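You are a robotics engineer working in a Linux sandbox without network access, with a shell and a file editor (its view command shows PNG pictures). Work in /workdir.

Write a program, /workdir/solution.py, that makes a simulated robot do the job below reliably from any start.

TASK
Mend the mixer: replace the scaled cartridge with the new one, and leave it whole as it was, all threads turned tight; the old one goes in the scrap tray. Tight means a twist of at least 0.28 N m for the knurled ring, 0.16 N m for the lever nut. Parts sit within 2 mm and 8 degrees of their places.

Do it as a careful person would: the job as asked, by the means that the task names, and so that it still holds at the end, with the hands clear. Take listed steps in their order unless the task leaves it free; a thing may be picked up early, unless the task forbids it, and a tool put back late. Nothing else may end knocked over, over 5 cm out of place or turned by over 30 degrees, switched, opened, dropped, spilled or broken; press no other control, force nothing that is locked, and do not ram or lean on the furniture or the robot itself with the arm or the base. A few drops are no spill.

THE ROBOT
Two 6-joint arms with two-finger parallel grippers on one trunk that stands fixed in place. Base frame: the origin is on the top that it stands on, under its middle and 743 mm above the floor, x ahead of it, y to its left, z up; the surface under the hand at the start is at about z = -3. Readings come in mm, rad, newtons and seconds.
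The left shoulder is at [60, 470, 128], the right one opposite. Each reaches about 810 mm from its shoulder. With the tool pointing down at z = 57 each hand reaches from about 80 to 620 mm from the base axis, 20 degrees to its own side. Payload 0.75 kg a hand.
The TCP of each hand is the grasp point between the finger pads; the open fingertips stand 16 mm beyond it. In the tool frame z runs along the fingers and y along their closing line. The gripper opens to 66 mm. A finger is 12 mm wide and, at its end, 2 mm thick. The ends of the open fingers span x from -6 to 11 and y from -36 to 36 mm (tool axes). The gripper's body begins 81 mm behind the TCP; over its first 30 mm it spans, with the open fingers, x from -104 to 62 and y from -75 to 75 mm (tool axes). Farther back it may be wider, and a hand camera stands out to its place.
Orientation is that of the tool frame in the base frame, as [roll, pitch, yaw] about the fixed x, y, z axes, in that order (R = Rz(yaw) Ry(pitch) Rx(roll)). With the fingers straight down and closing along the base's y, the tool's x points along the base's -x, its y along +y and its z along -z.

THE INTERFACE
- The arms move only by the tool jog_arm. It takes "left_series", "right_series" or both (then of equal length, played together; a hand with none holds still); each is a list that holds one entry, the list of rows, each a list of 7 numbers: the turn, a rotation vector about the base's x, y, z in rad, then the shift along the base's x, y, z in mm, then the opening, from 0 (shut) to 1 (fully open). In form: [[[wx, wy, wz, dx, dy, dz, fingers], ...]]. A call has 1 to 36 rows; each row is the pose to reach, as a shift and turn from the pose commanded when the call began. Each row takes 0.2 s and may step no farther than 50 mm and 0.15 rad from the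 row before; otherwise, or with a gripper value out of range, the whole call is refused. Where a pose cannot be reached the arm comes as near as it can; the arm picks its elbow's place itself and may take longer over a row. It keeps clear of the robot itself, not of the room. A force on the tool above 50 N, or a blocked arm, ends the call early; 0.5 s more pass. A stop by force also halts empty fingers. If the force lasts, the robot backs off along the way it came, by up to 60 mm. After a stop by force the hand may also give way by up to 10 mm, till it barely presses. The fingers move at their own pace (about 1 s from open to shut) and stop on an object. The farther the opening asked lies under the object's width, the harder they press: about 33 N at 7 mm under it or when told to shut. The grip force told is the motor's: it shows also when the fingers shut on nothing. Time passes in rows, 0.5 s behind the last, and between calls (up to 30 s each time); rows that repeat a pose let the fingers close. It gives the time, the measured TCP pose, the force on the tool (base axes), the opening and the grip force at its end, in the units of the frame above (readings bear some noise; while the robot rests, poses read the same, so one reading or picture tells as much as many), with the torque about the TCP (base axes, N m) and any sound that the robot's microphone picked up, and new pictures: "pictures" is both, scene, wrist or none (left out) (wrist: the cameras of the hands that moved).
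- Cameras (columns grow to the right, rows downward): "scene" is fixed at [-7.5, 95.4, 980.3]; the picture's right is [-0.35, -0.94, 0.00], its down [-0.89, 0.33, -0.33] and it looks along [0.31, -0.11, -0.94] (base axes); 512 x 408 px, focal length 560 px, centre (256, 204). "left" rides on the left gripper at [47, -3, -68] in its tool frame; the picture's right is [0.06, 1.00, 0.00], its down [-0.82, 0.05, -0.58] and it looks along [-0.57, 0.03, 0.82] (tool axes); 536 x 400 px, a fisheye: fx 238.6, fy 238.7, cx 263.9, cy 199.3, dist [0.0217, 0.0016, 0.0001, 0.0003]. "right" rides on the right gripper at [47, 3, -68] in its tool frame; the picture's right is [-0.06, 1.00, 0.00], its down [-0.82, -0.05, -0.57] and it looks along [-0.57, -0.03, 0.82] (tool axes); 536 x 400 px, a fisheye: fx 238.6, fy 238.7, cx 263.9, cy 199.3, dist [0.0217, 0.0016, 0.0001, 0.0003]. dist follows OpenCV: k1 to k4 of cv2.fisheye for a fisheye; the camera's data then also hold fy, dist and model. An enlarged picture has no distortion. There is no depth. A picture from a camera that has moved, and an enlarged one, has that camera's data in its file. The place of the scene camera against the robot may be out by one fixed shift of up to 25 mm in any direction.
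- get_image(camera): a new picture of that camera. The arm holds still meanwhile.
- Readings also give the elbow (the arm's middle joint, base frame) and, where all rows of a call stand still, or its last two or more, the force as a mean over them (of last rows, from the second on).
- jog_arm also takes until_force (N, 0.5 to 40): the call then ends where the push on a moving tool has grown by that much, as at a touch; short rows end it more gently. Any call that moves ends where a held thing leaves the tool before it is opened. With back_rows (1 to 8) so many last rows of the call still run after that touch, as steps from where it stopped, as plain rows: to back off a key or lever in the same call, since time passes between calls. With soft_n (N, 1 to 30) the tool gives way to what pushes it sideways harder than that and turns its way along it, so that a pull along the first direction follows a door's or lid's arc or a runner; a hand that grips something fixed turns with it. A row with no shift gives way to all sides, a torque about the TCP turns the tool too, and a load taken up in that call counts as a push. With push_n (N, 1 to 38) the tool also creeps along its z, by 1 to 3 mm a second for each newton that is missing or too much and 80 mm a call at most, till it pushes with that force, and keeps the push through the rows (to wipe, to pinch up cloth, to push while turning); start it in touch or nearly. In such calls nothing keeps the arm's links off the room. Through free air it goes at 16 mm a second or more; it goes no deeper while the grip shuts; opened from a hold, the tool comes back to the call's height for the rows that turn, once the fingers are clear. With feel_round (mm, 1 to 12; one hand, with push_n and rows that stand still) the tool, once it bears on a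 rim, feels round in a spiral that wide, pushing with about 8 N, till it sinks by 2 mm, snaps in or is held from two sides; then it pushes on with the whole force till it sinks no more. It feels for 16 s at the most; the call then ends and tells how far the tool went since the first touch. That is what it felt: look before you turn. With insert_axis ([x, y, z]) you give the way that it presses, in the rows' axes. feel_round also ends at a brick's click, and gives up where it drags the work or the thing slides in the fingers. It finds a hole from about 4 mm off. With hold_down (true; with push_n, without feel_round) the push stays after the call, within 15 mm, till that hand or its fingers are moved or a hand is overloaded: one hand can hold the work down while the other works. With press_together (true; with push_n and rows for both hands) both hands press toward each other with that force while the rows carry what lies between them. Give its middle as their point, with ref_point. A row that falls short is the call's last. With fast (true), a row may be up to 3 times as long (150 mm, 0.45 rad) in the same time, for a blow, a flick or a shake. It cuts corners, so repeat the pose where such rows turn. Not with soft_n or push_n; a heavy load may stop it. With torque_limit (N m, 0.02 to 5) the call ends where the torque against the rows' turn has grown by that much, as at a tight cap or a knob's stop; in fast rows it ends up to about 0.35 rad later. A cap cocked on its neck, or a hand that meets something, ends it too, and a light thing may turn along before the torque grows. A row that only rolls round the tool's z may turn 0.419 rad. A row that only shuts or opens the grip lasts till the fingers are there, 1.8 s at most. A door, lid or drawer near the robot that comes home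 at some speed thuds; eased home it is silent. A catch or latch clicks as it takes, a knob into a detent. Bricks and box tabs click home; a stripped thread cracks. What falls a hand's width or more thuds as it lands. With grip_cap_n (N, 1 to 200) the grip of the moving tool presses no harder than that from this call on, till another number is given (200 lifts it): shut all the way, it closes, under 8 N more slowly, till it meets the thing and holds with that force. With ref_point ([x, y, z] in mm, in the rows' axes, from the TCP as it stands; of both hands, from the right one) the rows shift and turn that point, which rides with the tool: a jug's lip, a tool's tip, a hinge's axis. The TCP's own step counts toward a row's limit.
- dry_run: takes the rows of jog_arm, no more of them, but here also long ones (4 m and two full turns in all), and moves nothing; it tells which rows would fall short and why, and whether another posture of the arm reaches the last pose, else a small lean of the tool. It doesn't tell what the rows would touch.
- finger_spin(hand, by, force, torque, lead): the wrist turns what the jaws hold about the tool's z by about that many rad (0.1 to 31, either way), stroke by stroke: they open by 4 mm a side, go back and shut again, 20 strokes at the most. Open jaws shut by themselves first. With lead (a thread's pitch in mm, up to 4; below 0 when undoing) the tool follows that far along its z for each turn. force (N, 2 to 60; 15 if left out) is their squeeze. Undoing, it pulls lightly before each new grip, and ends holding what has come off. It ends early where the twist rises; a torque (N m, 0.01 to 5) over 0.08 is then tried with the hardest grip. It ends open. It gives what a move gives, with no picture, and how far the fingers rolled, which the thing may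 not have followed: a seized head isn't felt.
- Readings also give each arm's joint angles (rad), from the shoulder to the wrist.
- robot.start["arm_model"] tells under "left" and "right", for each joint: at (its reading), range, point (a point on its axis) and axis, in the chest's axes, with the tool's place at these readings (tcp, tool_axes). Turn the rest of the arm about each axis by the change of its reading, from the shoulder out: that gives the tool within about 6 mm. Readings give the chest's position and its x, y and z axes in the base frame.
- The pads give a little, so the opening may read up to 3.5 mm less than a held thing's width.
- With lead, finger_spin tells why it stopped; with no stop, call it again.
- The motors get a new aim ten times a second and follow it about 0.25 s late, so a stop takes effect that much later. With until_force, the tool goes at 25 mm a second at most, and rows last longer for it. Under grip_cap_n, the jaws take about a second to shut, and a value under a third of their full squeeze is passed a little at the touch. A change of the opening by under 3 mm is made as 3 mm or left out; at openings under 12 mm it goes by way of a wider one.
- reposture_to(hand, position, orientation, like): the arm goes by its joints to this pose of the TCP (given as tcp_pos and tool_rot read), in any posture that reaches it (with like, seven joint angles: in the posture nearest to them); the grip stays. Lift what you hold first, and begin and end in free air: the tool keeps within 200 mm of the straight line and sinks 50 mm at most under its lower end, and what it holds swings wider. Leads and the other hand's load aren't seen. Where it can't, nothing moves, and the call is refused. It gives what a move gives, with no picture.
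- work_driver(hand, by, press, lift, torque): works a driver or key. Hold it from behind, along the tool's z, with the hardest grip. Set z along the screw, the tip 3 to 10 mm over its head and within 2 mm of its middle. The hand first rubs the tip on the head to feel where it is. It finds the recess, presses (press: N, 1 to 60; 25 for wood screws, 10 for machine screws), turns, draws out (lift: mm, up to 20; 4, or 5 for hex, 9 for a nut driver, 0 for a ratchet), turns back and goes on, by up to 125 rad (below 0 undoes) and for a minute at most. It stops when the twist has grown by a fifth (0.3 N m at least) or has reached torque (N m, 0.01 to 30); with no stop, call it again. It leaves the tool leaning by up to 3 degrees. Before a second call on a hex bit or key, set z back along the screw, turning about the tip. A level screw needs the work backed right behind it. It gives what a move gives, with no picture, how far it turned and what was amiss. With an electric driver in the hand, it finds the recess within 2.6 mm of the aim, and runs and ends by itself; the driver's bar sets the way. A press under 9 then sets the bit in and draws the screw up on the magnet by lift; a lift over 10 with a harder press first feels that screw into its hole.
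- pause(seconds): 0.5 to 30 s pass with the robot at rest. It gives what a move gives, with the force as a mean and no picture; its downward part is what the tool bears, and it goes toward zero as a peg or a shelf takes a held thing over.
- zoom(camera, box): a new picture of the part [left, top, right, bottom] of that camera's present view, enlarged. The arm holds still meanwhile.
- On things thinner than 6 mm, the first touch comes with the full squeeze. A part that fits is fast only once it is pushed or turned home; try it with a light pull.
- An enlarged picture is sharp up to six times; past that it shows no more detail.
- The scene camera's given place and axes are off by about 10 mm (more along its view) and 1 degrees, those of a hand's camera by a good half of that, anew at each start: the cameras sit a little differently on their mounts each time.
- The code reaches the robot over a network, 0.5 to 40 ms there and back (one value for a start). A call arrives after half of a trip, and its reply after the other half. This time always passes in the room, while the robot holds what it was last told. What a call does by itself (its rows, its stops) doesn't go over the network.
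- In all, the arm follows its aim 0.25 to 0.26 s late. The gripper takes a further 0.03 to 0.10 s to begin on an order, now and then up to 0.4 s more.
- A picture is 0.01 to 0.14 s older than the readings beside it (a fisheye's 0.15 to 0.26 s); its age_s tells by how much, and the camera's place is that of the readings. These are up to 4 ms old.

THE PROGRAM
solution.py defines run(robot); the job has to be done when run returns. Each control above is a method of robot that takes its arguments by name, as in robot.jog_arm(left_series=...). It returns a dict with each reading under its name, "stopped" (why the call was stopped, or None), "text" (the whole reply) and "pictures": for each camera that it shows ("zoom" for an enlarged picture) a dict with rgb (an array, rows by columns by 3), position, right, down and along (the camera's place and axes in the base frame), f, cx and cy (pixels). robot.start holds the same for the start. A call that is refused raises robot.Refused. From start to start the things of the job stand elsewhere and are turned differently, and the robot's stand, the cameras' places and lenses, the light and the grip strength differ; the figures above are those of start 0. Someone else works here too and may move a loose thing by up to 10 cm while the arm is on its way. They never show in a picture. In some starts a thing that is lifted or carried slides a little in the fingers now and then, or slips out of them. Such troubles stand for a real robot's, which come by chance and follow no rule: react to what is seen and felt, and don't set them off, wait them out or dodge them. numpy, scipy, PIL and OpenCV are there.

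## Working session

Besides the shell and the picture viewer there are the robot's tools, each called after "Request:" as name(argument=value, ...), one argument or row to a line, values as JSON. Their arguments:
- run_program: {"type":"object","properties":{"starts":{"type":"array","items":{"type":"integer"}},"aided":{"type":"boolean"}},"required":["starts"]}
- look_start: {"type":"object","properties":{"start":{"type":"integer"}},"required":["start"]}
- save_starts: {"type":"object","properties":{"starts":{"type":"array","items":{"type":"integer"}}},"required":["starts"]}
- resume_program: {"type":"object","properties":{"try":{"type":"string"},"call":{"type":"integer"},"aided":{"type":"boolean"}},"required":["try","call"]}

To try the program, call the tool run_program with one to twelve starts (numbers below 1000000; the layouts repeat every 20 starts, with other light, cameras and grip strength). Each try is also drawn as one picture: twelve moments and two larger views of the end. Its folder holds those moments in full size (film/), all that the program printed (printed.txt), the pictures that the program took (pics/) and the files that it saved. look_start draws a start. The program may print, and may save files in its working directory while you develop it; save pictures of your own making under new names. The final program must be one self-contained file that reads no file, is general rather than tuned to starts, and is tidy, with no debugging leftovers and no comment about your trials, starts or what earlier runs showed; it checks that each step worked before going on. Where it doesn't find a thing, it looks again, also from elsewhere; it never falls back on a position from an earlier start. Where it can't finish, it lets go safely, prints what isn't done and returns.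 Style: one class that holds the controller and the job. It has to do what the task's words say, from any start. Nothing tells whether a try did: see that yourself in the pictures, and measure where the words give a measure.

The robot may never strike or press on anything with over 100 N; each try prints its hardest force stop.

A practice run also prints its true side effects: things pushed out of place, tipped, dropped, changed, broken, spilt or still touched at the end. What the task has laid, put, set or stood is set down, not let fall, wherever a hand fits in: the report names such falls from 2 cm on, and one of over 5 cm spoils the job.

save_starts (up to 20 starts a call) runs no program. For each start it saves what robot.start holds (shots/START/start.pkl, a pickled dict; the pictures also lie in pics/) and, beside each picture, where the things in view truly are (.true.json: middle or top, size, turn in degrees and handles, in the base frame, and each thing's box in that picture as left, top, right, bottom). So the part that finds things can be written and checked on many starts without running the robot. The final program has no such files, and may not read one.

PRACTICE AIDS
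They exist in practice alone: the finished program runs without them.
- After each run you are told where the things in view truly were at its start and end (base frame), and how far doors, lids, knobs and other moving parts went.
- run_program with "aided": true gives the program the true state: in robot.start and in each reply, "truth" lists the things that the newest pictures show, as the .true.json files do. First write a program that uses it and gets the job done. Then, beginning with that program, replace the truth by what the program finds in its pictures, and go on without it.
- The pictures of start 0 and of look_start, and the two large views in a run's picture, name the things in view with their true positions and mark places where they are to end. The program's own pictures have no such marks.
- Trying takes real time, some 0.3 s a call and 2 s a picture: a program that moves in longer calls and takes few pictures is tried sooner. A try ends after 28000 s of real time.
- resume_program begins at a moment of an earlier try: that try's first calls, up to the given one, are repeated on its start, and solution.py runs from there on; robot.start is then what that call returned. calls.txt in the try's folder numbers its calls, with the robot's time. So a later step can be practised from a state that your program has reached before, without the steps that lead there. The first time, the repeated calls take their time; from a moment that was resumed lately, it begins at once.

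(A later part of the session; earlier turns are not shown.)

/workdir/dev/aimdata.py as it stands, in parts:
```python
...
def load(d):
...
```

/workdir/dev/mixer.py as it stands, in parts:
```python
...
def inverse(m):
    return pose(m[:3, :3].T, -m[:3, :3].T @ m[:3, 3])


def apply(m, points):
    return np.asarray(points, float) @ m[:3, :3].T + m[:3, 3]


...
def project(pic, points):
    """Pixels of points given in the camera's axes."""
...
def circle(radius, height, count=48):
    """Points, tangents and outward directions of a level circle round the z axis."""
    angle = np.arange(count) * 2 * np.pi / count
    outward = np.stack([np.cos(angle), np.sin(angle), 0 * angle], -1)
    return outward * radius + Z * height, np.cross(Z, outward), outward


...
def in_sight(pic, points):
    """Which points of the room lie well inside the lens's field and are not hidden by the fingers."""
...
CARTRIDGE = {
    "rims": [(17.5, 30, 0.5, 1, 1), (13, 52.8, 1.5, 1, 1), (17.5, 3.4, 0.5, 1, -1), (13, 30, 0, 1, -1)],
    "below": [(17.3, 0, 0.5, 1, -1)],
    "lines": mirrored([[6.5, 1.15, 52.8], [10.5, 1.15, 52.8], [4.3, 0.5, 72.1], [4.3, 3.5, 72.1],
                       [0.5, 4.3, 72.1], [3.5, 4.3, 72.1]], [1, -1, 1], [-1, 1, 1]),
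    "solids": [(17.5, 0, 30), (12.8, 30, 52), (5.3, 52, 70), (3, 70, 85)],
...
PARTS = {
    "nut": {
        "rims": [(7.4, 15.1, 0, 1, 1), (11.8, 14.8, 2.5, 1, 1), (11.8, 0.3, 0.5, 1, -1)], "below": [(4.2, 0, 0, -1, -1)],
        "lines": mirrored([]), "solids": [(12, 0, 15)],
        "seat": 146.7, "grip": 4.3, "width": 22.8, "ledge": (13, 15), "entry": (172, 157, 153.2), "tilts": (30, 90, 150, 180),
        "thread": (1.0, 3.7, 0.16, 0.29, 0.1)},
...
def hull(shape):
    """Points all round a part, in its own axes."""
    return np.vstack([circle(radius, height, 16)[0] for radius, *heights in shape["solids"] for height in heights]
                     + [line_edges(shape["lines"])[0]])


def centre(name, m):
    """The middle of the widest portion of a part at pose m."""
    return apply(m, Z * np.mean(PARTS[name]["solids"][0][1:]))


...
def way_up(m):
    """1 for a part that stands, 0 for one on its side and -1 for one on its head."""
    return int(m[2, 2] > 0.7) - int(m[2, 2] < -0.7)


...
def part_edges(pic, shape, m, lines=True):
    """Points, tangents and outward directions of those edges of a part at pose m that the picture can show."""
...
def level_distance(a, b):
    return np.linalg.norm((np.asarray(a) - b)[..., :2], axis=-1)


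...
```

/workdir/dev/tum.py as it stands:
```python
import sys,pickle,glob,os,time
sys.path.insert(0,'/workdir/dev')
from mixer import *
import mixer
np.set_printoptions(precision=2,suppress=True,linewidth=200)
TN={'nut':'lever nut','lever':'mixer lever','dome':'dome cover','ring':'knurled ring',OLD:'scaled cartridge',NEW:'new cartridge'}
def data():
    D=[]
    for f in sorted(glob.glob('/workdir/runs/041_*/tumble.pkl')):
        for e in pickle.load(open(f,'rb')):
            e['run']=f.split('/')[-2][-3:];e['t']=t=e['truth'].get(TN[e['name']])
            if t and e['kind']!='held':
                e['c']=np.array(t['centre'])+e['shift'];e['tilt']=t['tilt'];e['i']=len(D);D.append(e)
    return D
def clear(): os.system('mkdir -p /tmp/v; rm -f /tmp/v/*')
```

Request:
run_program(
  starts=[600,601,602,603,604,605,606,607,608,609,610,611],
  aided=true,
)

```text
start 600: the program ran to its end; ended at 1327 s after 980 calls; force stops 0; side effects: none; picture: runs/050_start600/film.png
truly, at the start (base frame, mm): new cartridge middle [203.0, -136.0, 41.0], turned -110.0 degrees; mixer lever middle [250.0, 59.0, 138.0], turned -93.0 degrees; dome cover middle [282.0, 57.0, 116.0], turned -93.0 degrees; lever nut middle [282.0, 57.0, 151.0], turned -93.0 degrees; scrap tray top [331.0, -168.0, 1.0], turned -111.0 degrees; scrap tray middle [331.0, -168.0, 12.0], turned -111.0 degrees; leaflet middle [606.0, 2.0, 130.0], turned -98.0 degrees
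truly, at the end (base frame, mm): mixer lever middle [249.0, 58.0, 138.0], turned -93.0 degrees; knurled ring middle [282.0, 57.0, 107.0], turned 48.0 degrees; dome cover middle [282.0, 57.0, 116.0], turned -132.0 degrees; lever nut middle [282.0, 57.0, 151.0], turned -109.0 degrees; scaled cartridge middle [330.0, -161.0, 45.0], turned -94.0 degrees; scrap tray top [331.0, -168.0, 1.0], turned -111.0 degrees; scrap tray middle [331.0, -168.0, 12.0], turned -111.0 degrees
done in 1746

start 601: the program ran to its end; ended at 1265 s after 948 calls; force stops 0; side effects: none; picture: runs/050_start601/film.png
truly, at the start (base frame, mm): new cartridge middle [253.0, 282.0, 42.0], turned -60.0 degrees; mixer lever middle [147.0, 188.0, 137.0], turned -77.0 degrees; dome cover middle [179.0, 195.0, 117.0], turned -77.0 degrees; lever nut middle [179.0, 195.0, 154.0], turned 36.0 degrees; scrap tray top [163.0, -92.0, 2.0], turned 79.0 degrees; leaflet middle [500.0, 350.0, 131.0], turned -87.0 degrees
truly, at the end (base frame, mm): mixer lever middle [147.0, 189.0, 139.0], turned -77.0 degrees; knurled ring middle [179.0, 195.0, 108.0], turned -92.0 degrees; dome cover middle [179.0, 195.0, 117.0], turned 6.0 degrees; lever nut middle [179.0, 195.0, 152.0], turned 129.0 degrees; scaled cartridge middle [162.0, -94.0, 46.0], turned -168.0 degrees; scrap tray top [163.0, -92.0, 2.0], turned 79.0 degrees; leaflet middle [500.0, 350.0, 131.0], turned -87.0 degrees
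done in 1723

start 602: the program ran to its end; ended at 1340 s after 978 calls; force stops 0; side effects: none; picture: runs/050_start602/film.png
truly, at the start (base frame, mm): new cartridge middle [88.0, 28.0, 39.0], turned -6.0 degrees; mixer lever middle [270.0, 88.0, 135.0], turned -105.0 degrees; dome cover middle [302.0, 79.0, 114.0], turned -105.0 degrees; lever nut middle [302.0, 79.0, 151.0], turned -166.0 degrees; scrap tray top [277.0, -187.0, 0.0], turned -95.0 degrees; scrap tray middle [277.0, -187.0, 11.0], turned -95.0 degrees; leaflet middle [555.0, 94.0, 128.0], turned -94.0 degrees
truly, at the end (base frame, mm): new cartridge middle [302.0, 79.0, 109.0], turned -105.0 degrees; mixer lever middle [271.0, 88.0, 137.0], turned -106.0 degrees; knurled ring middle [302.0, 79.0, 106.0], turned 10.0 degrees; dome cover middle [302.0, 79.0, 114.0], turned -118.0 degrees; lever nut middle [302.0, 79.0, 150.0], turned -92.0 degrees; scaled cartridge middle [270.0, -185.0, 43.0], turned 151.0 degrees; scrap tray top [277.0, -186.0, 0.0], turned -95.0 degrees; scrap tray middle [277.0, -186.0, 11.0], turned -95.0 degrees
done in 1867

start 603: the program ran to its end; ended at 1296 s after 948 calls; force stops 0; side effects: none; picture: runs/050_start603/film.png
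truly, at the start (base frame, mm): new cartridge middle [120.0, 39.0, 40.0], turned -60.0 degrees; mixer lever middle [266.0, 109.0, 138.0], turned -103.0 degrees; dome cover middle [298.0, 101.0, 116.0], turned -103.0 degrees; lever nut middle [298.0, 101.0, 151.0], turned -103.0 degrees; scrap tray top [277.0, -203.0, 1.0], turned -127.0 degrees; scrap tray middle [277.0, -203.0, 12.0], turned -127.0 degrees; leaflet middle [541.0, -66.0, 130.0], turned -110.0 degrees
truly, at the end (base frame, mm): new cartridge middle [298.0, 101.0, 110.0], turned -105.0 degrees; mixer lever middle [267.0, 109.0, 138.0], turned -105.0 degrees; dome cover middle [298.0, 101.0, 116.0], turned -115.0 degrees; lever nut middle [298.0, 101.0, 151.0], turned -117.0 degrees; scaled cartridge middle [274.0, -200.0, 44.0], turned 139.0 degrees; scrap tray top [277.0, -203.0, 1.0], turned -127.0 degrees; scrap tray middle [277.0, -203.0, 12.0], turned -127.0 degrees
done in 1787

start 604: the program ran to its end; ended at 1246 s after 942 calls; force stops 0; side effects: none; picture: runs/050_start604/film.png
truly, at the start (base frame, mm): new cartridge middle [125.0, 55.0, 35.0], turned -140.0 degrees; mixer lever middle [242.0, 136.0, 132.0], turned -98.0 degrees; dome cover middle [274.0, 132.0, 110.0], turned -98.0 degrees; lever nut middle [274.0, 132.0, 146.0], turned -18.0 degrees; scrap tray top [216.0, -124.0, -5.0], turned -97.0 degrees; leaflet middle [575.0, 212.0, 124.0], turned -101.0 degrees
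truly, at the end (base frame, mm): new cartridge middle [274.0, 131.0, 105.0], turned -97.0 degrees; mixer lever middle [241.0, 135.0, 132.0], turned -97.0 degrees; knurled ring middle [274.0, 132.0, 101.0], turned 119.0 degrees; dome cover middle [274.0, 132.0, 110.0], turned -104.0 degrees; lever nut middle [274.0, 132.0, 146.0], turned 47.0 degrees; scaled cartridge middle [212.0, -132.0, 39.0], turned 174.0 degrees; scrap tray top [216.0, -124.0, -5.0], turned -97.0 degrees; leaflet middle [575.0, 212.0, 124.0], turned -101.0 degrees
done in 1714

start 605: the program ran to its end; ended at 1405 s after 1031 calls; force stops 0; side effects: none; picture: runs/050_start605/film.png
truly, at the start (base frame, mm): new cartridge middle [273.0, -53.0, 42.0], turned -56.0 degrees; mixer lever middle [288.0, 76.0, 139.0], turned -85.0 degrees; dome cover middle [321.0, 79.0, 117.0], turned -85.0 degrees; lever nut middle [321.0, 79.0, 153.0], turned 29.0 degrees; scrap tray top [459.0, -159.0, 3.0], turned -158.0 degrees; scrap tray middle [459.0, -159.0, 14.0], turned -158.0 degrees; leaflet middle [547.0, 209.0, 131.0], turned -84.0 degrees
truly, at the end (base frame, mm): mixer lever middle [288.0, 75.0, 139.0], turned -85.0 degrees; knurled ring middle [321.0, 79.0, 108.0], turned 28.0 degrees; dome cover middle [321.0, 79.0, 117.0], turned -174.0 degrees; lever nut middle [321.0, 79.0, 153.0], turned 32.0 degrees; scaled cartridge middle [441.0, -173.0, 46.0], turned -91.0 degrees; scrap tray top [459.0, -159.0, 3.0], turned -158.0 degrees; leaflet middle [547.0, 209.0, 131.0], turned -84.0 degrees
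done in 1869

start 606: the program ran to its end; ended at 1518 s after 1111 calls; force stops 0; side effects: none; picture: runs/050_start606/film.png
truly, at the start (base frame, mm): new cartridge middle [172.0, -131.0, 41.0], turned -110.0 degrees; mixer lever middle [202.0, 122.0, 139.0], turned -83.0 degrees; dome cover middle [235.0, 126.0, 117.0], turned -83.0 degrees; lever nut middle [235.0, 126.0, 152.0], turned -83.0 degrees; scrap tray top [335.0, -112.0, 2.0], turned -92.0 degrees; scrap tray middle [335.0, -112.0, 13.0], turned -92.0 degrees; leaflet middle [552.0, 114.0, 131.0], turned -81.0 degrees
truly, at the end (base frame, mm): new cartridge middle [234.0, 126.0, 111.0], turned 94.0 degrees; mixer lever middle [202.0, 122.0, 139.0], turned -83.0 degrees; dome cover middle [235.0, 126.0, 117.0], turned -176.0 degrees; lever nut middle [235.0, 126.0, 152.0], turned 28.0 degrees; scaled cartridge middle [328.0, -118.0, 45.0], turned -87.0 degrees; scrap tray top [336.0, -111.0, 2.0], turned -92.0 degrees
done in 2070

start 607: the program ran to its end; ended at 1523 s after 1108 calls; force stops 0; side effects: none; picture: runs/050_start607/film.png
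truly, at the start (base frame, mm): new cartridge middle [166.0, -102.0, 42.0], turned -107.0 degrees; mixer lever middle [229.0, 110.0, 140.0], turned -91.0 degrees; dome cover middle [262.0, 109.0, 118.0], turned -91.0 degrees; lever nut middle [262.0, 109.0, 153.0], turned -91.0 degrees; scrap tray top [317.0, -156.0, 3.0], turned -92.0 degrees; scrap tray middle [317.0, -156.0, 14.0], turned -92.0 degrees; leaflet middle [528.0, 208.0, 132.0], turned -89.0 degrees
truly, at the end (base frame, mm): new cartridge middle [262.0, 109.0, 112.0], turned 89.0 degrees; mixer lever middle [229.0, 110.0, 140.0], turned -91.0 degrees; knurled ring middle [262.0, 109.0, 109.0], turned -86.0 degrees; dome cover middle [262.0, 109.0, 118.0], turned 79.0 degrees; lever nut middle [262.0, 109.0, 153.0], turned -116.0 degrees; scaled cartridge middle [312.0, -154.0, 46.0], turned -89.0 degrees; scrap tray top [317.0, -156.0, 3.0], turned -92.0 degrees; leaflet middle [528.0, 208.0, 132.0], turned -89.0 degrees; scrap tray middle [317.0, -156.0, 14.0], turned -92.0 degrees
done in 2048

start 608: the program ran to its end; ended at 1301 s after 973 calls; force stops 0; side effects: none; picture: runs/050_start608/film.png
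truly, at the start (base frame, mm): new cartridge middle [125.0, 25.0, 41.0], turned -89.0 degrees; mixer lever middle [191.0, 70.0, 138.0], turned -95.0 degrees; dome cover middle [223.0, 67.0, 116.0], turned -95.0 degrees; lever nut middle [223.0, 67.0, 152.0], turned 22.0 degrees; scrap tray top [274.0, -217.0, 2.0], turned -106.0 degrees; scrap tray middle [274.0, -217.0, 13.0], turned -106.0 degrees; leaflet middle [520.0, 152.0, 130.0], turned -108.0 degrees
truly, at the end (base frame, mm): new cartridge middle [223.0, 67.0, 111.0], turned -93.0 degrees; mixer lever middle [190.0, 69.0, 139.0], turned -93.0 degrees; knurled ring middle [223.0, 67.0, 108.0], turned -49.0 degrees; dome cover middle [223.0, 67.0, 116.0], turned 167.0 degrees; lever nut middle [223.0, 67.0, 152.0], turned 84.0 degrees; scaled cartridge middle [277.0, -220.0, 45.0], turned -178.0 degrees; scrap tray top [274.0, -217.0, 2.0], turned -106.0 degrees; scrap tray middle [274.0, -217.0, 13.0], turned -106.0 degrees; leaflet middle [520.0, 152.0, 130.0], turned -108.0 degrees
done in 1736

start 609: the program ran to its end; ended at 1356 s after 1009 calls; force stops 0; side effects: none; picture: runs/050_start609/film.png
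truly, at the start (base frame, mm): new cartridge middle [230.0, -69.0, 37.0], turned -25.0 degrees; mixer lever middle [253.0, 146.0, 134.0], turned -93.0 degrees; dome cover middle [285.0, 144.0, 113.0], turned -93.0 degrees; lever nut middle [285.0, 144.0, 149.0], turned 51.0 degrees; scrap tray top [343.0, -46.0, -2.0], turned -94.0 degrees; leaflet middle [606.0, 133.0, 127.0], turned -80.0 degrees; scrap tray middle [343.0, -46.0, 9.0], turned -94.0 degrees
truly, at the end (base frame, mm): new cartridge middle [285.0, 144.0, 107.0], turned -94.0 degrees; mixer lever middle [252.0, 145.0, 135.0], turned -93.0 degrees; knurled ring middle [285.0, 144.0, 104.0], turned -61.0 degrees; dome cover middle [285.0, 144.0, 113.0], turned 170.0 degrees; lever nut middle [285.0, 144.0, 148.0], turned 31.0 degrees; scaled cartridge middle [322.0, -77.0, 41.0], turned -56.0 degrees; scrap tray top [343.0, -46.0, -2.0], turned -94.0 degrees
done in 1777

start 610: the program ran to its end; ended at 1312 s after 957 calls; force stops 0; side effects: none; picture: runs/050_start610/film.png
truly, at the start (base frame, mm): new cartridge middle [36.0, 125.0, 37.0], turned -148.0 degrees; mixer lever middle [190.0, 214.0, 134.0], turned -76.0 degrees; dome cover middle [222.0, 222.0, 112.0], turned -76.0 degrees; lever nut middle [222.0, 222.0, 148.0], turned -76.0 degrees; scrap tray top [148.0, -37.0, -2.0], turned 92.0 degrees; leaflet middle [527.0, 332.0, 126.0], turned -93.0 degrees
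truly, at the end (base frame, mm): new cartridge middle [222.0, 222.0, 107.0], turned -77.0 degrees; mixer lever middle [190.0, 214.0, 134.0], turned -77.0 degrees; knurled ring middle [222.0, 222.0, 103.0], turned -89.0 degrees; dome cover middle [222.0, 222.0, 112.0], turned -135.0 degrees; lever nut middle [222.0, 222.0, 148.0], turned -104.0 degrees; scaled cartridge middle [143.0, 1.0, 41.0], turned -170.0 degrees; scrap tray top [148.0, -37.0, -2.0], turned 92.0 degrees; leaflet middle [527.0, 332.0, 126.0], turned -93.0 degrees
done in 1808

start 611: the program ran to its end; ended at 1246 s after 919 calls; force stops 0; side effects: none; picture: runs/050_start611/film.png
truly, at the start (base frame, mm): new cartridge middle [173.0, 14.0, 34.0], turned -91.0 degrees; mixer lever middle [264.0, 118.0, 130.0], turned -98.0 degrees; dome cover middle [297.0, 114.0, 110.0], turned -98.0 degrees; lever nut middle [297.0, 114.0, 146.0], turned -40.0 degrees; scrap tray top [405.0, -164.0, -5.0], turned -90.0 degrees; scrap tray middle [405.0, -164.0, 6.0], turned -90.0 degrees; leaflet middle [637.0, -44.0, 124.0], turned -105.0 degrees
truly, at the end (base frame, mm): new cartridge middle [297.0, 114.0, 104.0], turned -98.0 degrees; mixer lever middle [265.0, 118.0, 132.0], turned -98.0 degrees; knurled ring middle [297.0, 114.0, 101.0], turned -32.0 degrees; dome cover middle [297.0, 114.0, 110.0], turned -97.0 degrees; lever nut middle [297.0, 114.0, 145.0], turned 101.0 degrees; scaled cartridge middle [400.0, -158.0, 38.0], turned -69.0 degrees; scrap tray top [405.0, -164.0, -5.0], turned -90.0 degrees; scrap tray middle [405.0, -164.0, 6.0], turned -90.0 degrees
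done in 1705
```

```bash
cd /workdir && cat > dev/summ.py <<'E'
import sys,glob,re
for d in sorted(glob.glob(f'/workdir/runs/{sys.argv[1]}*')):
    L=open(d+'/log.txt').read()
    feet=' '.join(f'{a[:3]}{float(b):.1f}' for a,b in re.findall(r'feel_foot (\w+).*-> ([\d.]+)',L))
    tw=re.findall(r'tighten [\d.]+ -> ([-\d.]+)',L)
    ev=re.findall(r'> (search \w+ \w+|recover \w+|hand_over \w+)\b[^>]*?\n',L)
    heard=re.findall(r'heard: ([\w ,]+)',L);st=re.findall(r'stopped: (?!None)(.{30})',L)
    sc=[float(s) for s in re.findall(r'look_for .* 15 -> \(([\d.]+)',L)]
    print(d[-8:],feet,'| tw',*tw,'|',ev,heard,st,'low',sorted(sc)[:3],'held F',L.count('look_at_held left -> False')+L.count('look_at_held right -> False'),'settle',len(re.findall('settle took \d+ False',L)),'TB' if 'Traceback' in L else '')
E
python3 dev/summ.py 050 2>/dev/null; cat dev/show.py; grep -n "look_for.*new cartridge" runs/050_start606/log.txt | cut -c1-150
```

```text
start600 nut144.3 lev127.5 dom106.6 rin99.2 old67.9 new67.4 rin98.7 dom105.7 lev127.3 nut144.3 | tw 0.55 0.32 | [] ['pop', 'snap'] [] low [0.74, 0.82, 0.82] held F 0 settle 0 
start601 nut146.2 lev128.0 dom106.7 rin100.0 old68.6 new68.5 rin99.1 dom106.5 lev128.0 nut145.0 | tw 0.51 0.32 | [] ['pop', 'snap'] [] low [0.69, 0.8, 0.84] held F 0 settle 0 
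start602 nut145.7 lev128.1 dom106.8 rin99.2 old68.5 new68.6 rin99.1 dom106.9 lev128.0 nut144.7 | tw 0.44 0.26 | ['recover lever', 'search left lever'] ['pop', 'snap'] ['stopped in row 6 (left hand): '] low [0.7, 0.72, 0.78] held F 0 settle 1 
start603 nut145.0 lev128.1 dom106.8 rin100.7 old68.7 new68.8 rin99.3 dom107.0 lev128.3 nut145.1 | tw 0.54 0.33 | [] ['pop', 'snap'] [] low [0.65, 0.82, 0.82] held F 1 settle 0 
start604 nut144.8 lev127.5 dom106.5 rin99.5 old68.1 new67.9 rin98.9 dom105.9 lev127.6 nut144.3 | tw 0.51 0.35 | ['search left lever'] ['pop', 'snap'] [] low [0.0, 0.43, 0.71] held F 0 settle 0 
start605 nut144.6 lev127.6 dom106.2 rin99.1 old67.9 new68.2 rin98.5 dom106.2 lev127.6 nut144.2 | tw 0.51 0.32 | [] ['pop', 'snap'] [] low [0.77, 0.8, 0.84] held F 0 settle 0 
start606 nut144.5 lev127.7 dom106.6 rin99.0 old68.1 new69.9 new68.3 rin99.0 dom106.5 lev127.8 nut144.6 | tw 0.48 0.34 0.28 | ['recover ring', 'search left ring', 'search left nut'] ['pop', 'snap'] ['stopped in row 6 (left hand): '] low [0.0, 0.18, 0.64] held F 0 settle 0 
start607 nut144.8 lev128.0 dom106.5 rin99.0 old68.2 new68.5 rin99.1 dom106.6 lev128.0 nut144.7 | tw 0.54 0.37 0.32 | ['search left dome'] ['pop', 'snap'] [] low [0.09, 0.6, 0.76] held F 1 settle 0 
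start608 nut144.8 lev127.4 dom106.5 rin98.7 old68.2 new67.8 rin99.0 dom106.1 lev127.7 nut144.5 | tw 0.53 0.33 | [] ['pop', 'snap'] [] low [0.0, 0.76, 0.82] held F 0 settle 1 
start609 nut145.5 lev128.3 dom107.0 rin100.7 old68.6 new68.5 rin99.1 dom106.7 lev128.1 nut145.1 | tw 0.52 0.32 | ['recover ring', 'search left ring'] ['pop', 'snap'] ['stopped in row 5 (left hand): '] low [0.65, 0.76, 0.79] held F 0 settle 0 
start610 nut145.6 lev128.5 dom107.3 rin101.2 old69.1 new71.7 new69.2 rin100.0 dom107.5 lev128.7 nut145.4 | tw 0.56 0.33 | ['search left ring'] ['pop', 'snap'] [] low [0.21, 0.81, 0.84] held F 0 settle 0 
start611 nut145.7 lev127.8 dom106.7 rin100.2 old68.3 new67.9 rin99.0 dom106.4 lev127.6 nut144.6 | tw 0.48 0.32 0.30 | [] ['pop', 'snap'] [] low [0.76, 0.77, 0.8] held F 0 settle 0 
from tum import *
P=pickle.load(open(f'/workdir/runs/{sys.argv[1]}/pics.pkl','rb'));ims=[]
for a in sys.argv[2:]:
    p=min(P,key=lambda p:abs(p['n']-int(a)));im=np.ascontiguousarray(p['pic']['rgb'][...,::-1]);s=420/max(im.shape);im=cv2.resize(im,None,fx=s,fy=s)
    c=np.zeros((420,420,3),np.uint8);c[:im.shape[0],:im.shape[1]]=im;cv2.putText(c,str(p['n']),(3,14),0,.5,(0,255,255));ims.append(c)
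cv2.imwrite('/workdir/m.png',np.hstack(ims))
2:[51] look_for left new cartridge [ 166.2 -113.9   -0.9]@-0/0 30 -> (0.87, [ 164.4 -133.5   -0.9]@-20/0) 
3:[54] look_for left new cartridge [ 164.4 -133.5   -0.9]@-20/0 15 -> (0, None) 
4:[87] look_for right new cartridge [ 178.1 -123.6   -0.9]@-0/0 30 -> (0.90, [ 168.5 -135.7   -0.9]@-19/0) 
5:[89] look_for right new cartridge [ 324.4 -212.3   -0.9]@-0/0 30 -> (0.58, [ 353.5 -199.4   16.3]@-95/75) 
6:[91] look_for right new cartridge [ 301.9 -211.1   -0.9]@-0/0 30 -> (0.55, [ 330.1 -198.1   16.3]@-98/75) 
7:[94] look_for right new cartridge [ 168.5 -135.7   -0.9]@-19/0 15 -> (0.84, [ 168.6 -135.4   -0.9]@-19/0) 
8:[96] look_for right new cartridge [ 353.5 -199.4   16.3]@-95/75 15 -> (0.77, [ 359.3 -197.9   16.1]@-94/75) 
9:[98] look_for right new cartridge [ 330.1 -198.1   16.3]@-98/75 15 -> (0.69, [ 313.6 -196.5   16.1]@-92/74) 
134: [451] look_for right new cartridge [ 168.6 -135.4   -1. ]@-19/0 15 -> (0.82, [ 168.1 -133.5   -1. ]@160/0) 
135: [454] look_for right new cartridge [ 168.1 -133.5   -1. ]@160/0 15 -> (0.90, [ 168.1 -132.8   -1. ]@160/0) 
145: [477] look_for right new cartridge [108.7   1.4  -0.8]@87/0 15 -> (0.81, [108.3   0.8  -0.9]@87/0) 
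149: [483] look_for left new cartridge [108.7   1.4   0. ]@87/0 15 -> (0.89, [105.4   2.1   0. ]@-94/0) 
150: [489] look_for left new cartridge [105.4   2.1   0. ]@-94/0 15 -> (0.77, [105.1   2.1   0. ]@87/0) 
```

```bash
cd /workdir/dev && python3 - <<'E'
from tum import *
P=pickle.load(open('/workdir/runs/050_start606/pics.pkl','rb'));ims=[]
for a in (451,454,477,483,489,96):
    p=min(P,key=lambda p:abs(p['n']-a));im=np.ascontiguousarray(p['pic']['rgb'][...,::-1]);s=520/max(im.shape);im=cv2.resize(im,None,fx=s,fy=s)
    c=np.zeros((520,520,3),np.uint8);c[:im.shape[0],:im.shape[1]]=im;cv2.putText(c,str(p['n']),(3,14),0,.5,(0,255,255));ims.append(c)
cv2.imwrite('/workdir/m.png',np.vstack([np.hstack(ims[:3]),np.hstack(ims[3:])]))
E
ls /workdir/runs | head -20; ls /workdir/runs/001*/ /workdir/runs/001*/pics | head -40; grep -B3 -A12 "recover lever" /workdir/runs/050_start602/log.txt | cut -c1-200 | head -60
```

```text
002_start0
003_start0
004_start0
004_start6
005_start0
005_start1
005_start5
006_start5
006_start6
007_start5
008_start5
009_start5
010_start5
011_start5
012_start5
013_start5
014_start5
015_start5
016_start5
017_start5
   TRUTH scrap tray: [ 277. -187.   11.] yaw -95.0 tilt 0 z [-4.0, 26.0] size [160.0, 120.0, 30.0]
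   TRUTH scaled cartridge: [302.  79. 109.] yaw -105.0 tilt 0 z [66.0, 153.0] size [35.0, 35.0, 87.0]
== checkpoint drop206 call 206 t 313.3
> recover lever
 > search left lever
  [214] look_for left lever [226.9 209.1  -2.3]@-0/0 30 -> (0.93, [226.7 209.7  -2.3]@-121/0) 
  [216] look_for left lever [279.4 140.3  14.7]@-0/180 30 -> (0.39, [271.7 151.5   6.1]@170/0) 
  [218] look_for left lever [194.4  60.3  14.7]@-0/180 30 -> (0.27, [197.9  56.3  15.9]@-22/166) 
  [220] look_for left lever [268.2  92.8  14.7]@-0/180 30 -> (0.33, [293.   85.1  28.2]@-60/169) 
  [222] look_for left lever [346.9 127.8  -2.3]@-0/0 30 -> (0.34, [342.4 130.6   6.1]@-22/0) 
  [224] look_for left lever [226.9 124.1  14.7]@-0/180 30 -> (0.21, [219.8 102.1  15.4]@51/168) 
  [227] look_for left lever [226.7 209.7  -2.3]@-121/0 15 -> (0.95, [227.4 209.4  -2.3]@-121/0) 
 [227] search left lever -> None 
[227] recover lever -> None 
== checkpoint 2 call 227 t 346.8
# 3 take off the dome
 [239] press left [298.1  72.9 135.9]@-16/180 3.00 -> 6.38 tip [  0.3   0.  127.4] tilt [-0.3 -0.3] yaw -0.1 gap 25.6 grip 0.9 F [-5.4, 8.3, 3.3] Tz 0.0
[241] feel_foot dome -> 106.78 
[246] grip left dome [298.1  72.9 105.7]@-16/0 -> True tip [  0.5   0.1 110.7] tilt [-0.  -0.2] yaw 0.1 gap 46.9 grip 33.0 F [2.2, -2.1, 9.2] Tz 0.04 held [ 0.5  0.  20. ] pitch -0.2
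  [247] jog_arm {} stopped: None | heard: pop
> set_down left aside
 [247] plan_spot left (aside) -> (aside, [120.  180.   -2.3], -3.37) 
 [252] spot_is_as_known left aside [120.  180.   -2.3] -> True 
   seen [ 0.   0.1 19.5] pitch -0.7 dyaw 0.0 score 0.94
 [255] look_at_held left -> True  held [ 0.5  0.  20. ] pitch -0.2
 [264] press left [119.5 180.1   5.7]@167/180 -> 9.46 tip [-200.4   53.7    0.2] tilt [-0.5  0.1] yaw -177.5 gap 46.9 grip 32.9 F [-1.0, 6.8, 13.7] Tz -0.09ls: cannot access '/workdir/runs/001*/': No such file or directory
ls: cannot access '/workdir/runs/001*/pics': No such file or directory
```

View /workdir/m.png

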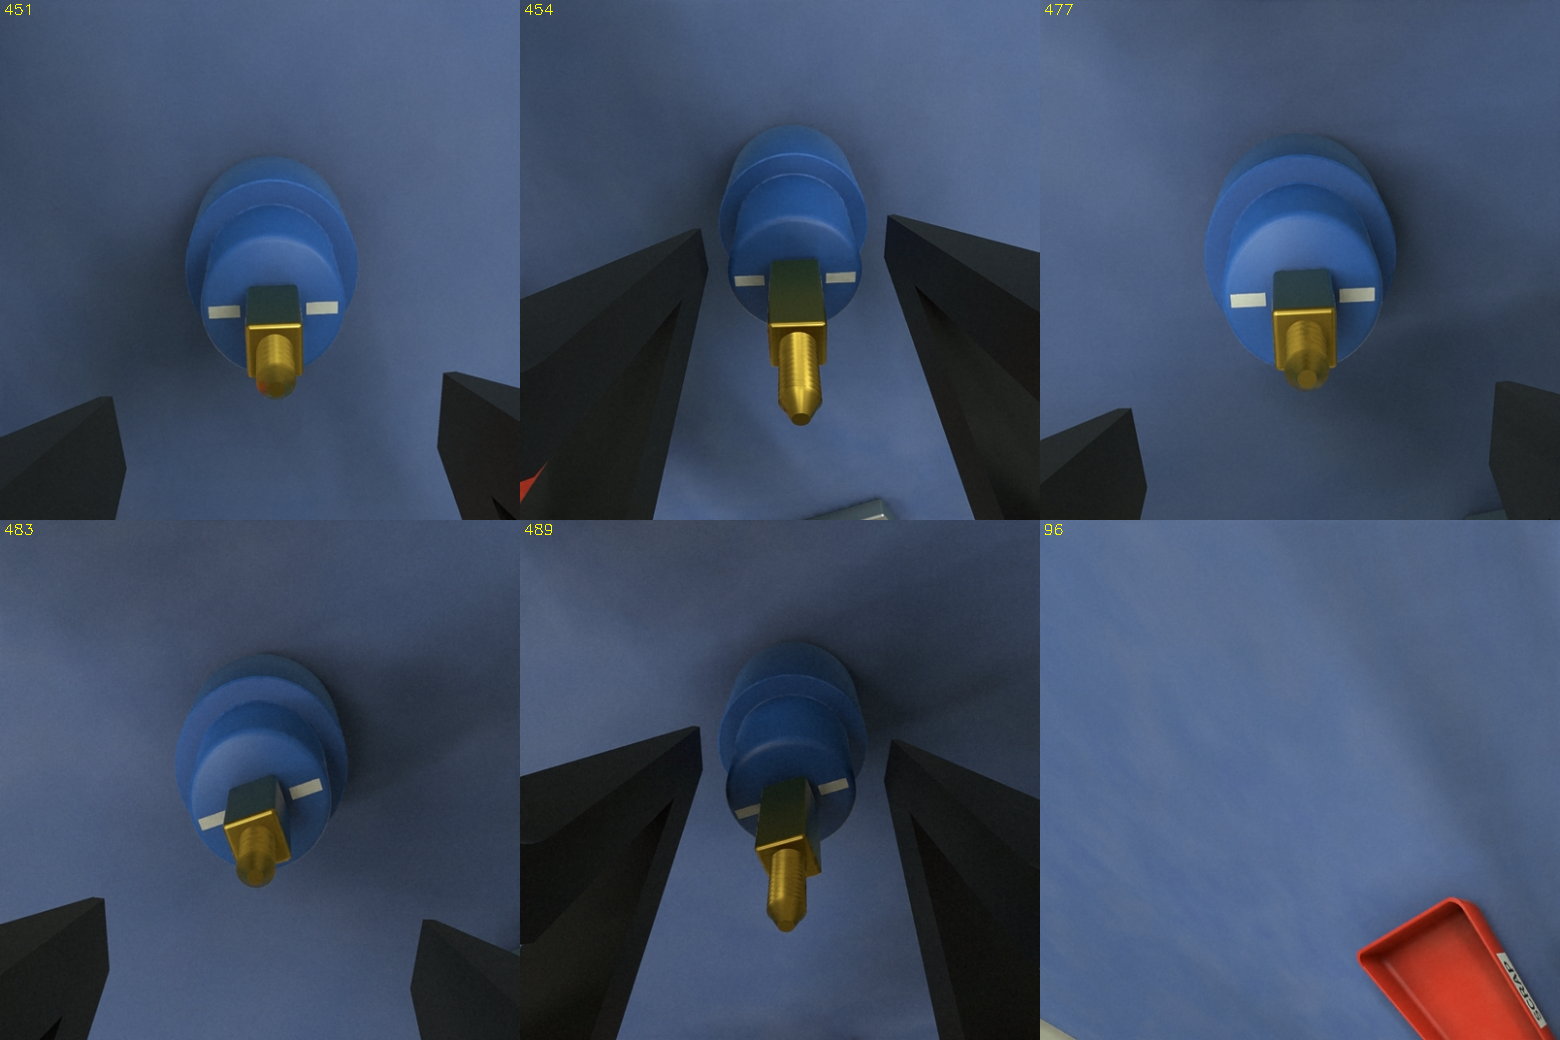

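```bash
cd /workdir/dev && cat tum.py; cat > t_fp.py <<'E'
from tum import *
import glob
rows=[]
for d in sorted(sum((glob.glob(f'/workdir/runs/{a}*') for a in sys.argv[1:]),[])):
    P=pickle.load(open(d+'/pics.pkl','rb'))
    for p in P:
        if 'found' not in p or p['found'][0]<.55: continue
        sc,m=p['found'];name=p['name'];t=p['truth'].get(TN[name])
        if not t: continue
        mid=apply(m,[-33,0,10]) if name=='lever' else apply(m,Z*43) if PARTS[name] is CARTRIDGE else centre(name,m)
        err=level_distance(mid,t['centre']);pic=p['used']
        n=part_edges(pic,PARTS[name],m).shape[1];share=in_sight(pic,apply(m,hull(PARTS[name]))).mean()
        rows.append((err>25,name,round(sc,2),n,round(share,2),way_up(m),d[-8:],p['n'],round(err)))
for r in sorted(rows):
    if r[0] or r[4]<.6: print(*r)
E
python3 t_fp.py 050
```

```text
import sys,pickle,glob,os,time
sys.path.insert(0,'/workdir/dev')
from mixer import *
import mixer
np.set_printoptions(precision=2,suppress=True,linewidth=200)
TN={'nut':'lever nut','lever':'mixer lever','dome':'dome cover','ring':'knurled ring',OLD:'scaled cartridge',NEW:'new cartridge'}
def data():
    D=[]
    for f in sorted(glob.glob('/workdir/runs/041_*/tumble.pkl')):
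        for e in pickle.load(open(f,'rb')):
            e['run']=f.split('/')[-2][-3:];e['t']=t=e['truth'].get(TN[e['name']])
            if t and e['kind']!='held':
                e['c']=np.array(t['centre'])+e['shift'];e['tilt']=t['tilt'];e['i']=len(D);D.append(e)
    return D
def clear(): os.system('mkdir -p /tmp/v; rm -f /tmp/v/*')
False new cartridge 0.85 40 0.16 1 start607 58 4
False new cartridge 0.85 40 0.16 1 start607 60 4
True lever 0.62 56 0.93 -1 start604 700 154
True new cartridge 0.55 48 0.1 0 start606 91 187
True new cartridge 0.58 50 0.1 0 start606 89 208
True new cartridge 0.69 55 0.1 0 start606 98 176
True new cartridge 0.77 69 0.1 0 start606 96 215
True nut 0.62 94 1.0 0 start606 896 198
True nut 0.64 71 0.62 0 start606 898 182
True nut 0.64 94 1.0 0 start606 909 198
True nut 0.67 94 1.0 0 start606 892 64
True nut 0.67 94 1.0 0 start606 894 63
True nut 0.7 94 1.0 0 start606 900 87
True nut 0.7 94 1.0 0 start606 905 70
True nut 0.71 94 1.0 0 start606 907 70
True ring 0.58 71 1.0 0 start610 516 190
True ring 0.58 111 1.0 0 start610 514 239
True ring 0.74 47 0.69 0 start610 491 211
```

```bash
cd /workdir/dev && cat > t_fpv.py <<'E'
from tum import *
ims=[]
for a in sys.argv[1:]:
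    run,n=a.split(':');P=pickle.load(open(f'/workdir/runs/{run}/pics.pkl','rb'))
    p=[p for p in P if p['n']==int(n)][0];pic=p['used'];sc,m=p['found'];im=np.ascontiguousarray(pic['rgb'][...,::-1])
    if m is not None:
        for u,v in project(pic,apply(inverse(pic['pose'])@m,part_edges(pic,PARTS[p['name']],m)[0])): cv2.circle(im,(int(u),int(v)),1,(0,255,0),-1)
    s=400/max(im.shape);im=cv2.resize(im,None,fx=s,fy=s,interpolation=cv2.INTER_AREA);c=np.zeros((400,400,3),np.uint8);c[:im.shape[0],:im.shape[1]]=im;cv2.putText(c,f'{n} {p["name"]} {sc:.2f}',(3,14),0,.5,(0,255,255));ims.append(c)
while len(ims)%4: ims.append(ims[0]*0)
cv2.imwrite('/workdir/m.png',np.vstack([np.hstack(ims[k:k+4]) for k in range(0,len(ims),4)]))
E
python3 t_fpv.py 050_start606:{892,896,898,900,905} 050_start610:491 050_start604:700; cd ..; grep -n "look_for" runs/050_start608/log.txt | grep "(0, None)"; grep -B8 -A6 "settle took .* False" runs/050_start60[28]/log.txt | cut -c20-260; grep -B12 "recover" runs/050_start60[269]/log.txt | grep -v TRUTH | grep -B4 "stopped in"| cut -c20-300
```

```text
3:[56] look_for left new cartridge [127.3  28.1   0.5]@2/0 15 -> (0, None) 
og.txt- [452] best_grasp left new cartridge [83.9 25.5 -3.2]@83/0 -> (-0.27, 0) 
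og.txt- [457] look_for left new cartridge [83.9 25.5 -3.2]@83/0 15 -> (0.88, [84.3 25.9 -3.2]@83/0) 
og.txt- [460] look_for left new cartridge [84.3 25.9 -3.2]@83/0 15 -> (0.72, [85.2 25.6 -3.2]@80/0) 
og.txt- [462] grip left new cartridge [85.2 25.6 -3.2]@80/0 -> True tip [-192.2 -102.    37.8] tilt [0.8 0.1] yaw 0.5 gap 24.4 grip 32.8 F [0.8, 0.7, 0.2] Tz 0.01 held [-0.   0.  55.9] pitch 0.1
og.txt-[464] pick left new cartridge -> True 
og.txt-> lower_onto new cartridge
og.txt-   seen [-0.6 -0.  59.4] pitch 0.4 dyaw -5.1 score 0.87
og.txt- [469] look_at_held left -> True  held [-0.6 -0.  59.4] pitch 0.4
og.txt: [485] settle took 14 False tip [ -0.6   1.  157.4] tilt [ 0.6 -0.1] yaw -100.8 gap 24.4 grip 32.7 F [1.0, 0.3, -1.3] Tz 0.01 sag [ 0.8 -1.1 -6.   0.   4.6  1.9] play [ 0.2  0.4  0.7  0.2  0.9 -1.5]
og.txt- [499] press left [298.1  73.2 129.8]@-116/180 6 -> -2.02 tip [  0.8   0.  112.9] tilt [ 0.2 -0.6] yaw -100.9 gap 24.4 grip 33.3 F [0.3, -2.2, 1.8] Tz 0.01
og.txt-[499] lower_onto new cartridge -> 69.48 
og.txt-[501] release left -> None tip [  0.9  -0.2 112.9] tilt [ 0.2 -0.5] yaw -101.0 gap 40.4 grip 0.3 F [0.5, -0.2, -0.9] Tz 0.0
og.txt-> push_home
og.txt-  [518] press left [298.1  72.9 130.1]@-16/180 30 -> 6.13 tip [  0.7   0.2 121.3] tilt [-0.  -0.3] yaw 0.1 gap 17.2 grip 0.0 F [0.6, -1.3, 40.1] Tz -0.05
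og.txt- [520] feel_foot new cartridge 30 -> 68.63 

og.txt-   rolls *-2
og.txt- [143] release left -> None tip [  0.5  -0.1 151.4] tilt [0.5 0.2] yaw 75.8 gap 38.0 grip 0.1 F [0.4, -3.8, 0.1] Tz 0.0
og.txt- [148] grip left nut [224.8  70.5 147.9]@-4/0 -> True tip [  0.   -0.  150.3] tilt [0.5 0.2] yaw 155.9 gap 22.8 grip 31.3 F [0.5, -1.2, 0.5] Tz 0.0 held [-0.   0.  19.9] pitch -0.4
og.txt-   rolls *-1
og.txt- [153] release left -> None tip [  0.5   0.4 151.3] tilt [0.8 0.6] yaw 76.3 gap 37.8 grip 0.1 F [-0.9, 0.2, -0.6] Tz -0.02
og.txt- [158] grip left nut [224.8  70.5 148.7]@-4/0 -> True tip [ -0.1  -0.2 150.8] tilt [0.  0.1] yaw 156.2 gap 22.8 grip 30.9 F [1.8, -5.8, 3.8] Tz -0.03 held [ 0.1  0.  19.7] pitch -0.1
og.txt-   rolls *-2
og.txt- [163] release left -> None tip [  0.4   0.4 152. ] tilt [0.5 0.3] yaw 76.5 gap 37.8 grip 0.0 F [-0.2, 0.7, 0.6] Tz 0.01
og.txt: [179] settle took 14 False tip [ -0.4  -0.1 152.8] tilt [-0.1 -0.3] yaw 156.0 gap 37.8 grip 0.1 F [-1.2, -0.9, -1.5] Tz 0.02 sag [-0.5  1.1 -1.9  0.6  2.9 -1. ] play [-0.3  0.9 -0.5  0.5  0.9 -1.8]
og.txt- [180] grip left nut [224.8  70.5 149.5]@-4/0 -> True tip [ -0.4   0.1 152.7] tilt [-0.1 -0.2] yaw 156.0 gap 23.0 grip 31.0 F [0.4, 1.2, 0.2] Tz 0.01 held [ 0.4  0.  20.8] pitch 0.2
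og.txt-  rolls *0
og.txt-[183] unscrew nut 144.84 -> None 
og.txt-> set_down left aside
og.txt- [184] plan_spot left (aside) -> (aside, [276.  204.    0.5], 1.11) 
og.txt- [188] spot_is_as_known left aside [276.  204.    0.5] -> True 
og.txt- [196] plan_spot left (aside) -> (aside, [216.  216.   -2.3], 0.98) 
og.txt- [201] spot_is_as_known left aside [216.  216.   -2.3] -> True 
og.txt-   seen [ 1.2 -0.1 17.6] pitch -6.2 dyaw -0.7 score 0.82
og.txt- [204] look_at_held left -> True  held [ 1.2 -0.1 17.6] pitch -6.2
og.txt-  [205] jog_arm {} stopped: stopped in row 6 (left hand): the held thing left the tool; the commanded pose is now the measured one | stopped in row 6 (left hand): the held thing left the tool; the commanded pose is now the measured one


og.txt- [579] grip left ring [ 95.3 191.4   0. ]@0/0 -> True tip [-124.9   82.8   10.6] tilt [0.4 0.2] yaw -89.3 gap 39.4 grip 33.2 F [-0.2, -2.8, -0.4] Tz 0.03 held [-0.1  0.  26.7] pitch 0.4
og.txt-[581] pick left ring -> True 
og.txt-> lower_onto ring
og.txt-  [582] jog_arm {} stopped: stopped in row 6 (left hand): the held thing left the tool; the commanded pose is now the measured one | stopped in row 6 (left hand): the held thing left the tool; the commanded pose is now the measured one


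og.txt- [525] grip left ring [167.1 240.2  -5.5]@-0/0 -> True tip [-123.4   88.8   10.5] tilt [0.3 0.3] yaw -76.3 gap 39.4 grip 32.7 F [0.5, -1.3, 0.1] Tz -0.05 held [-0.7  0.  27.4] pitch 0.4
og.txt-[527] pick left ring -> True 
og.txt-> lower_onto ring
og.txt-  [528] jog_arm {} stopped: stopped in row 5 (left hand): the held thing left the tool; the commanded pose is now the measured one | stopped in row 5 (left hand): the held thing left the tool; the commanded pose is now the measured one
```

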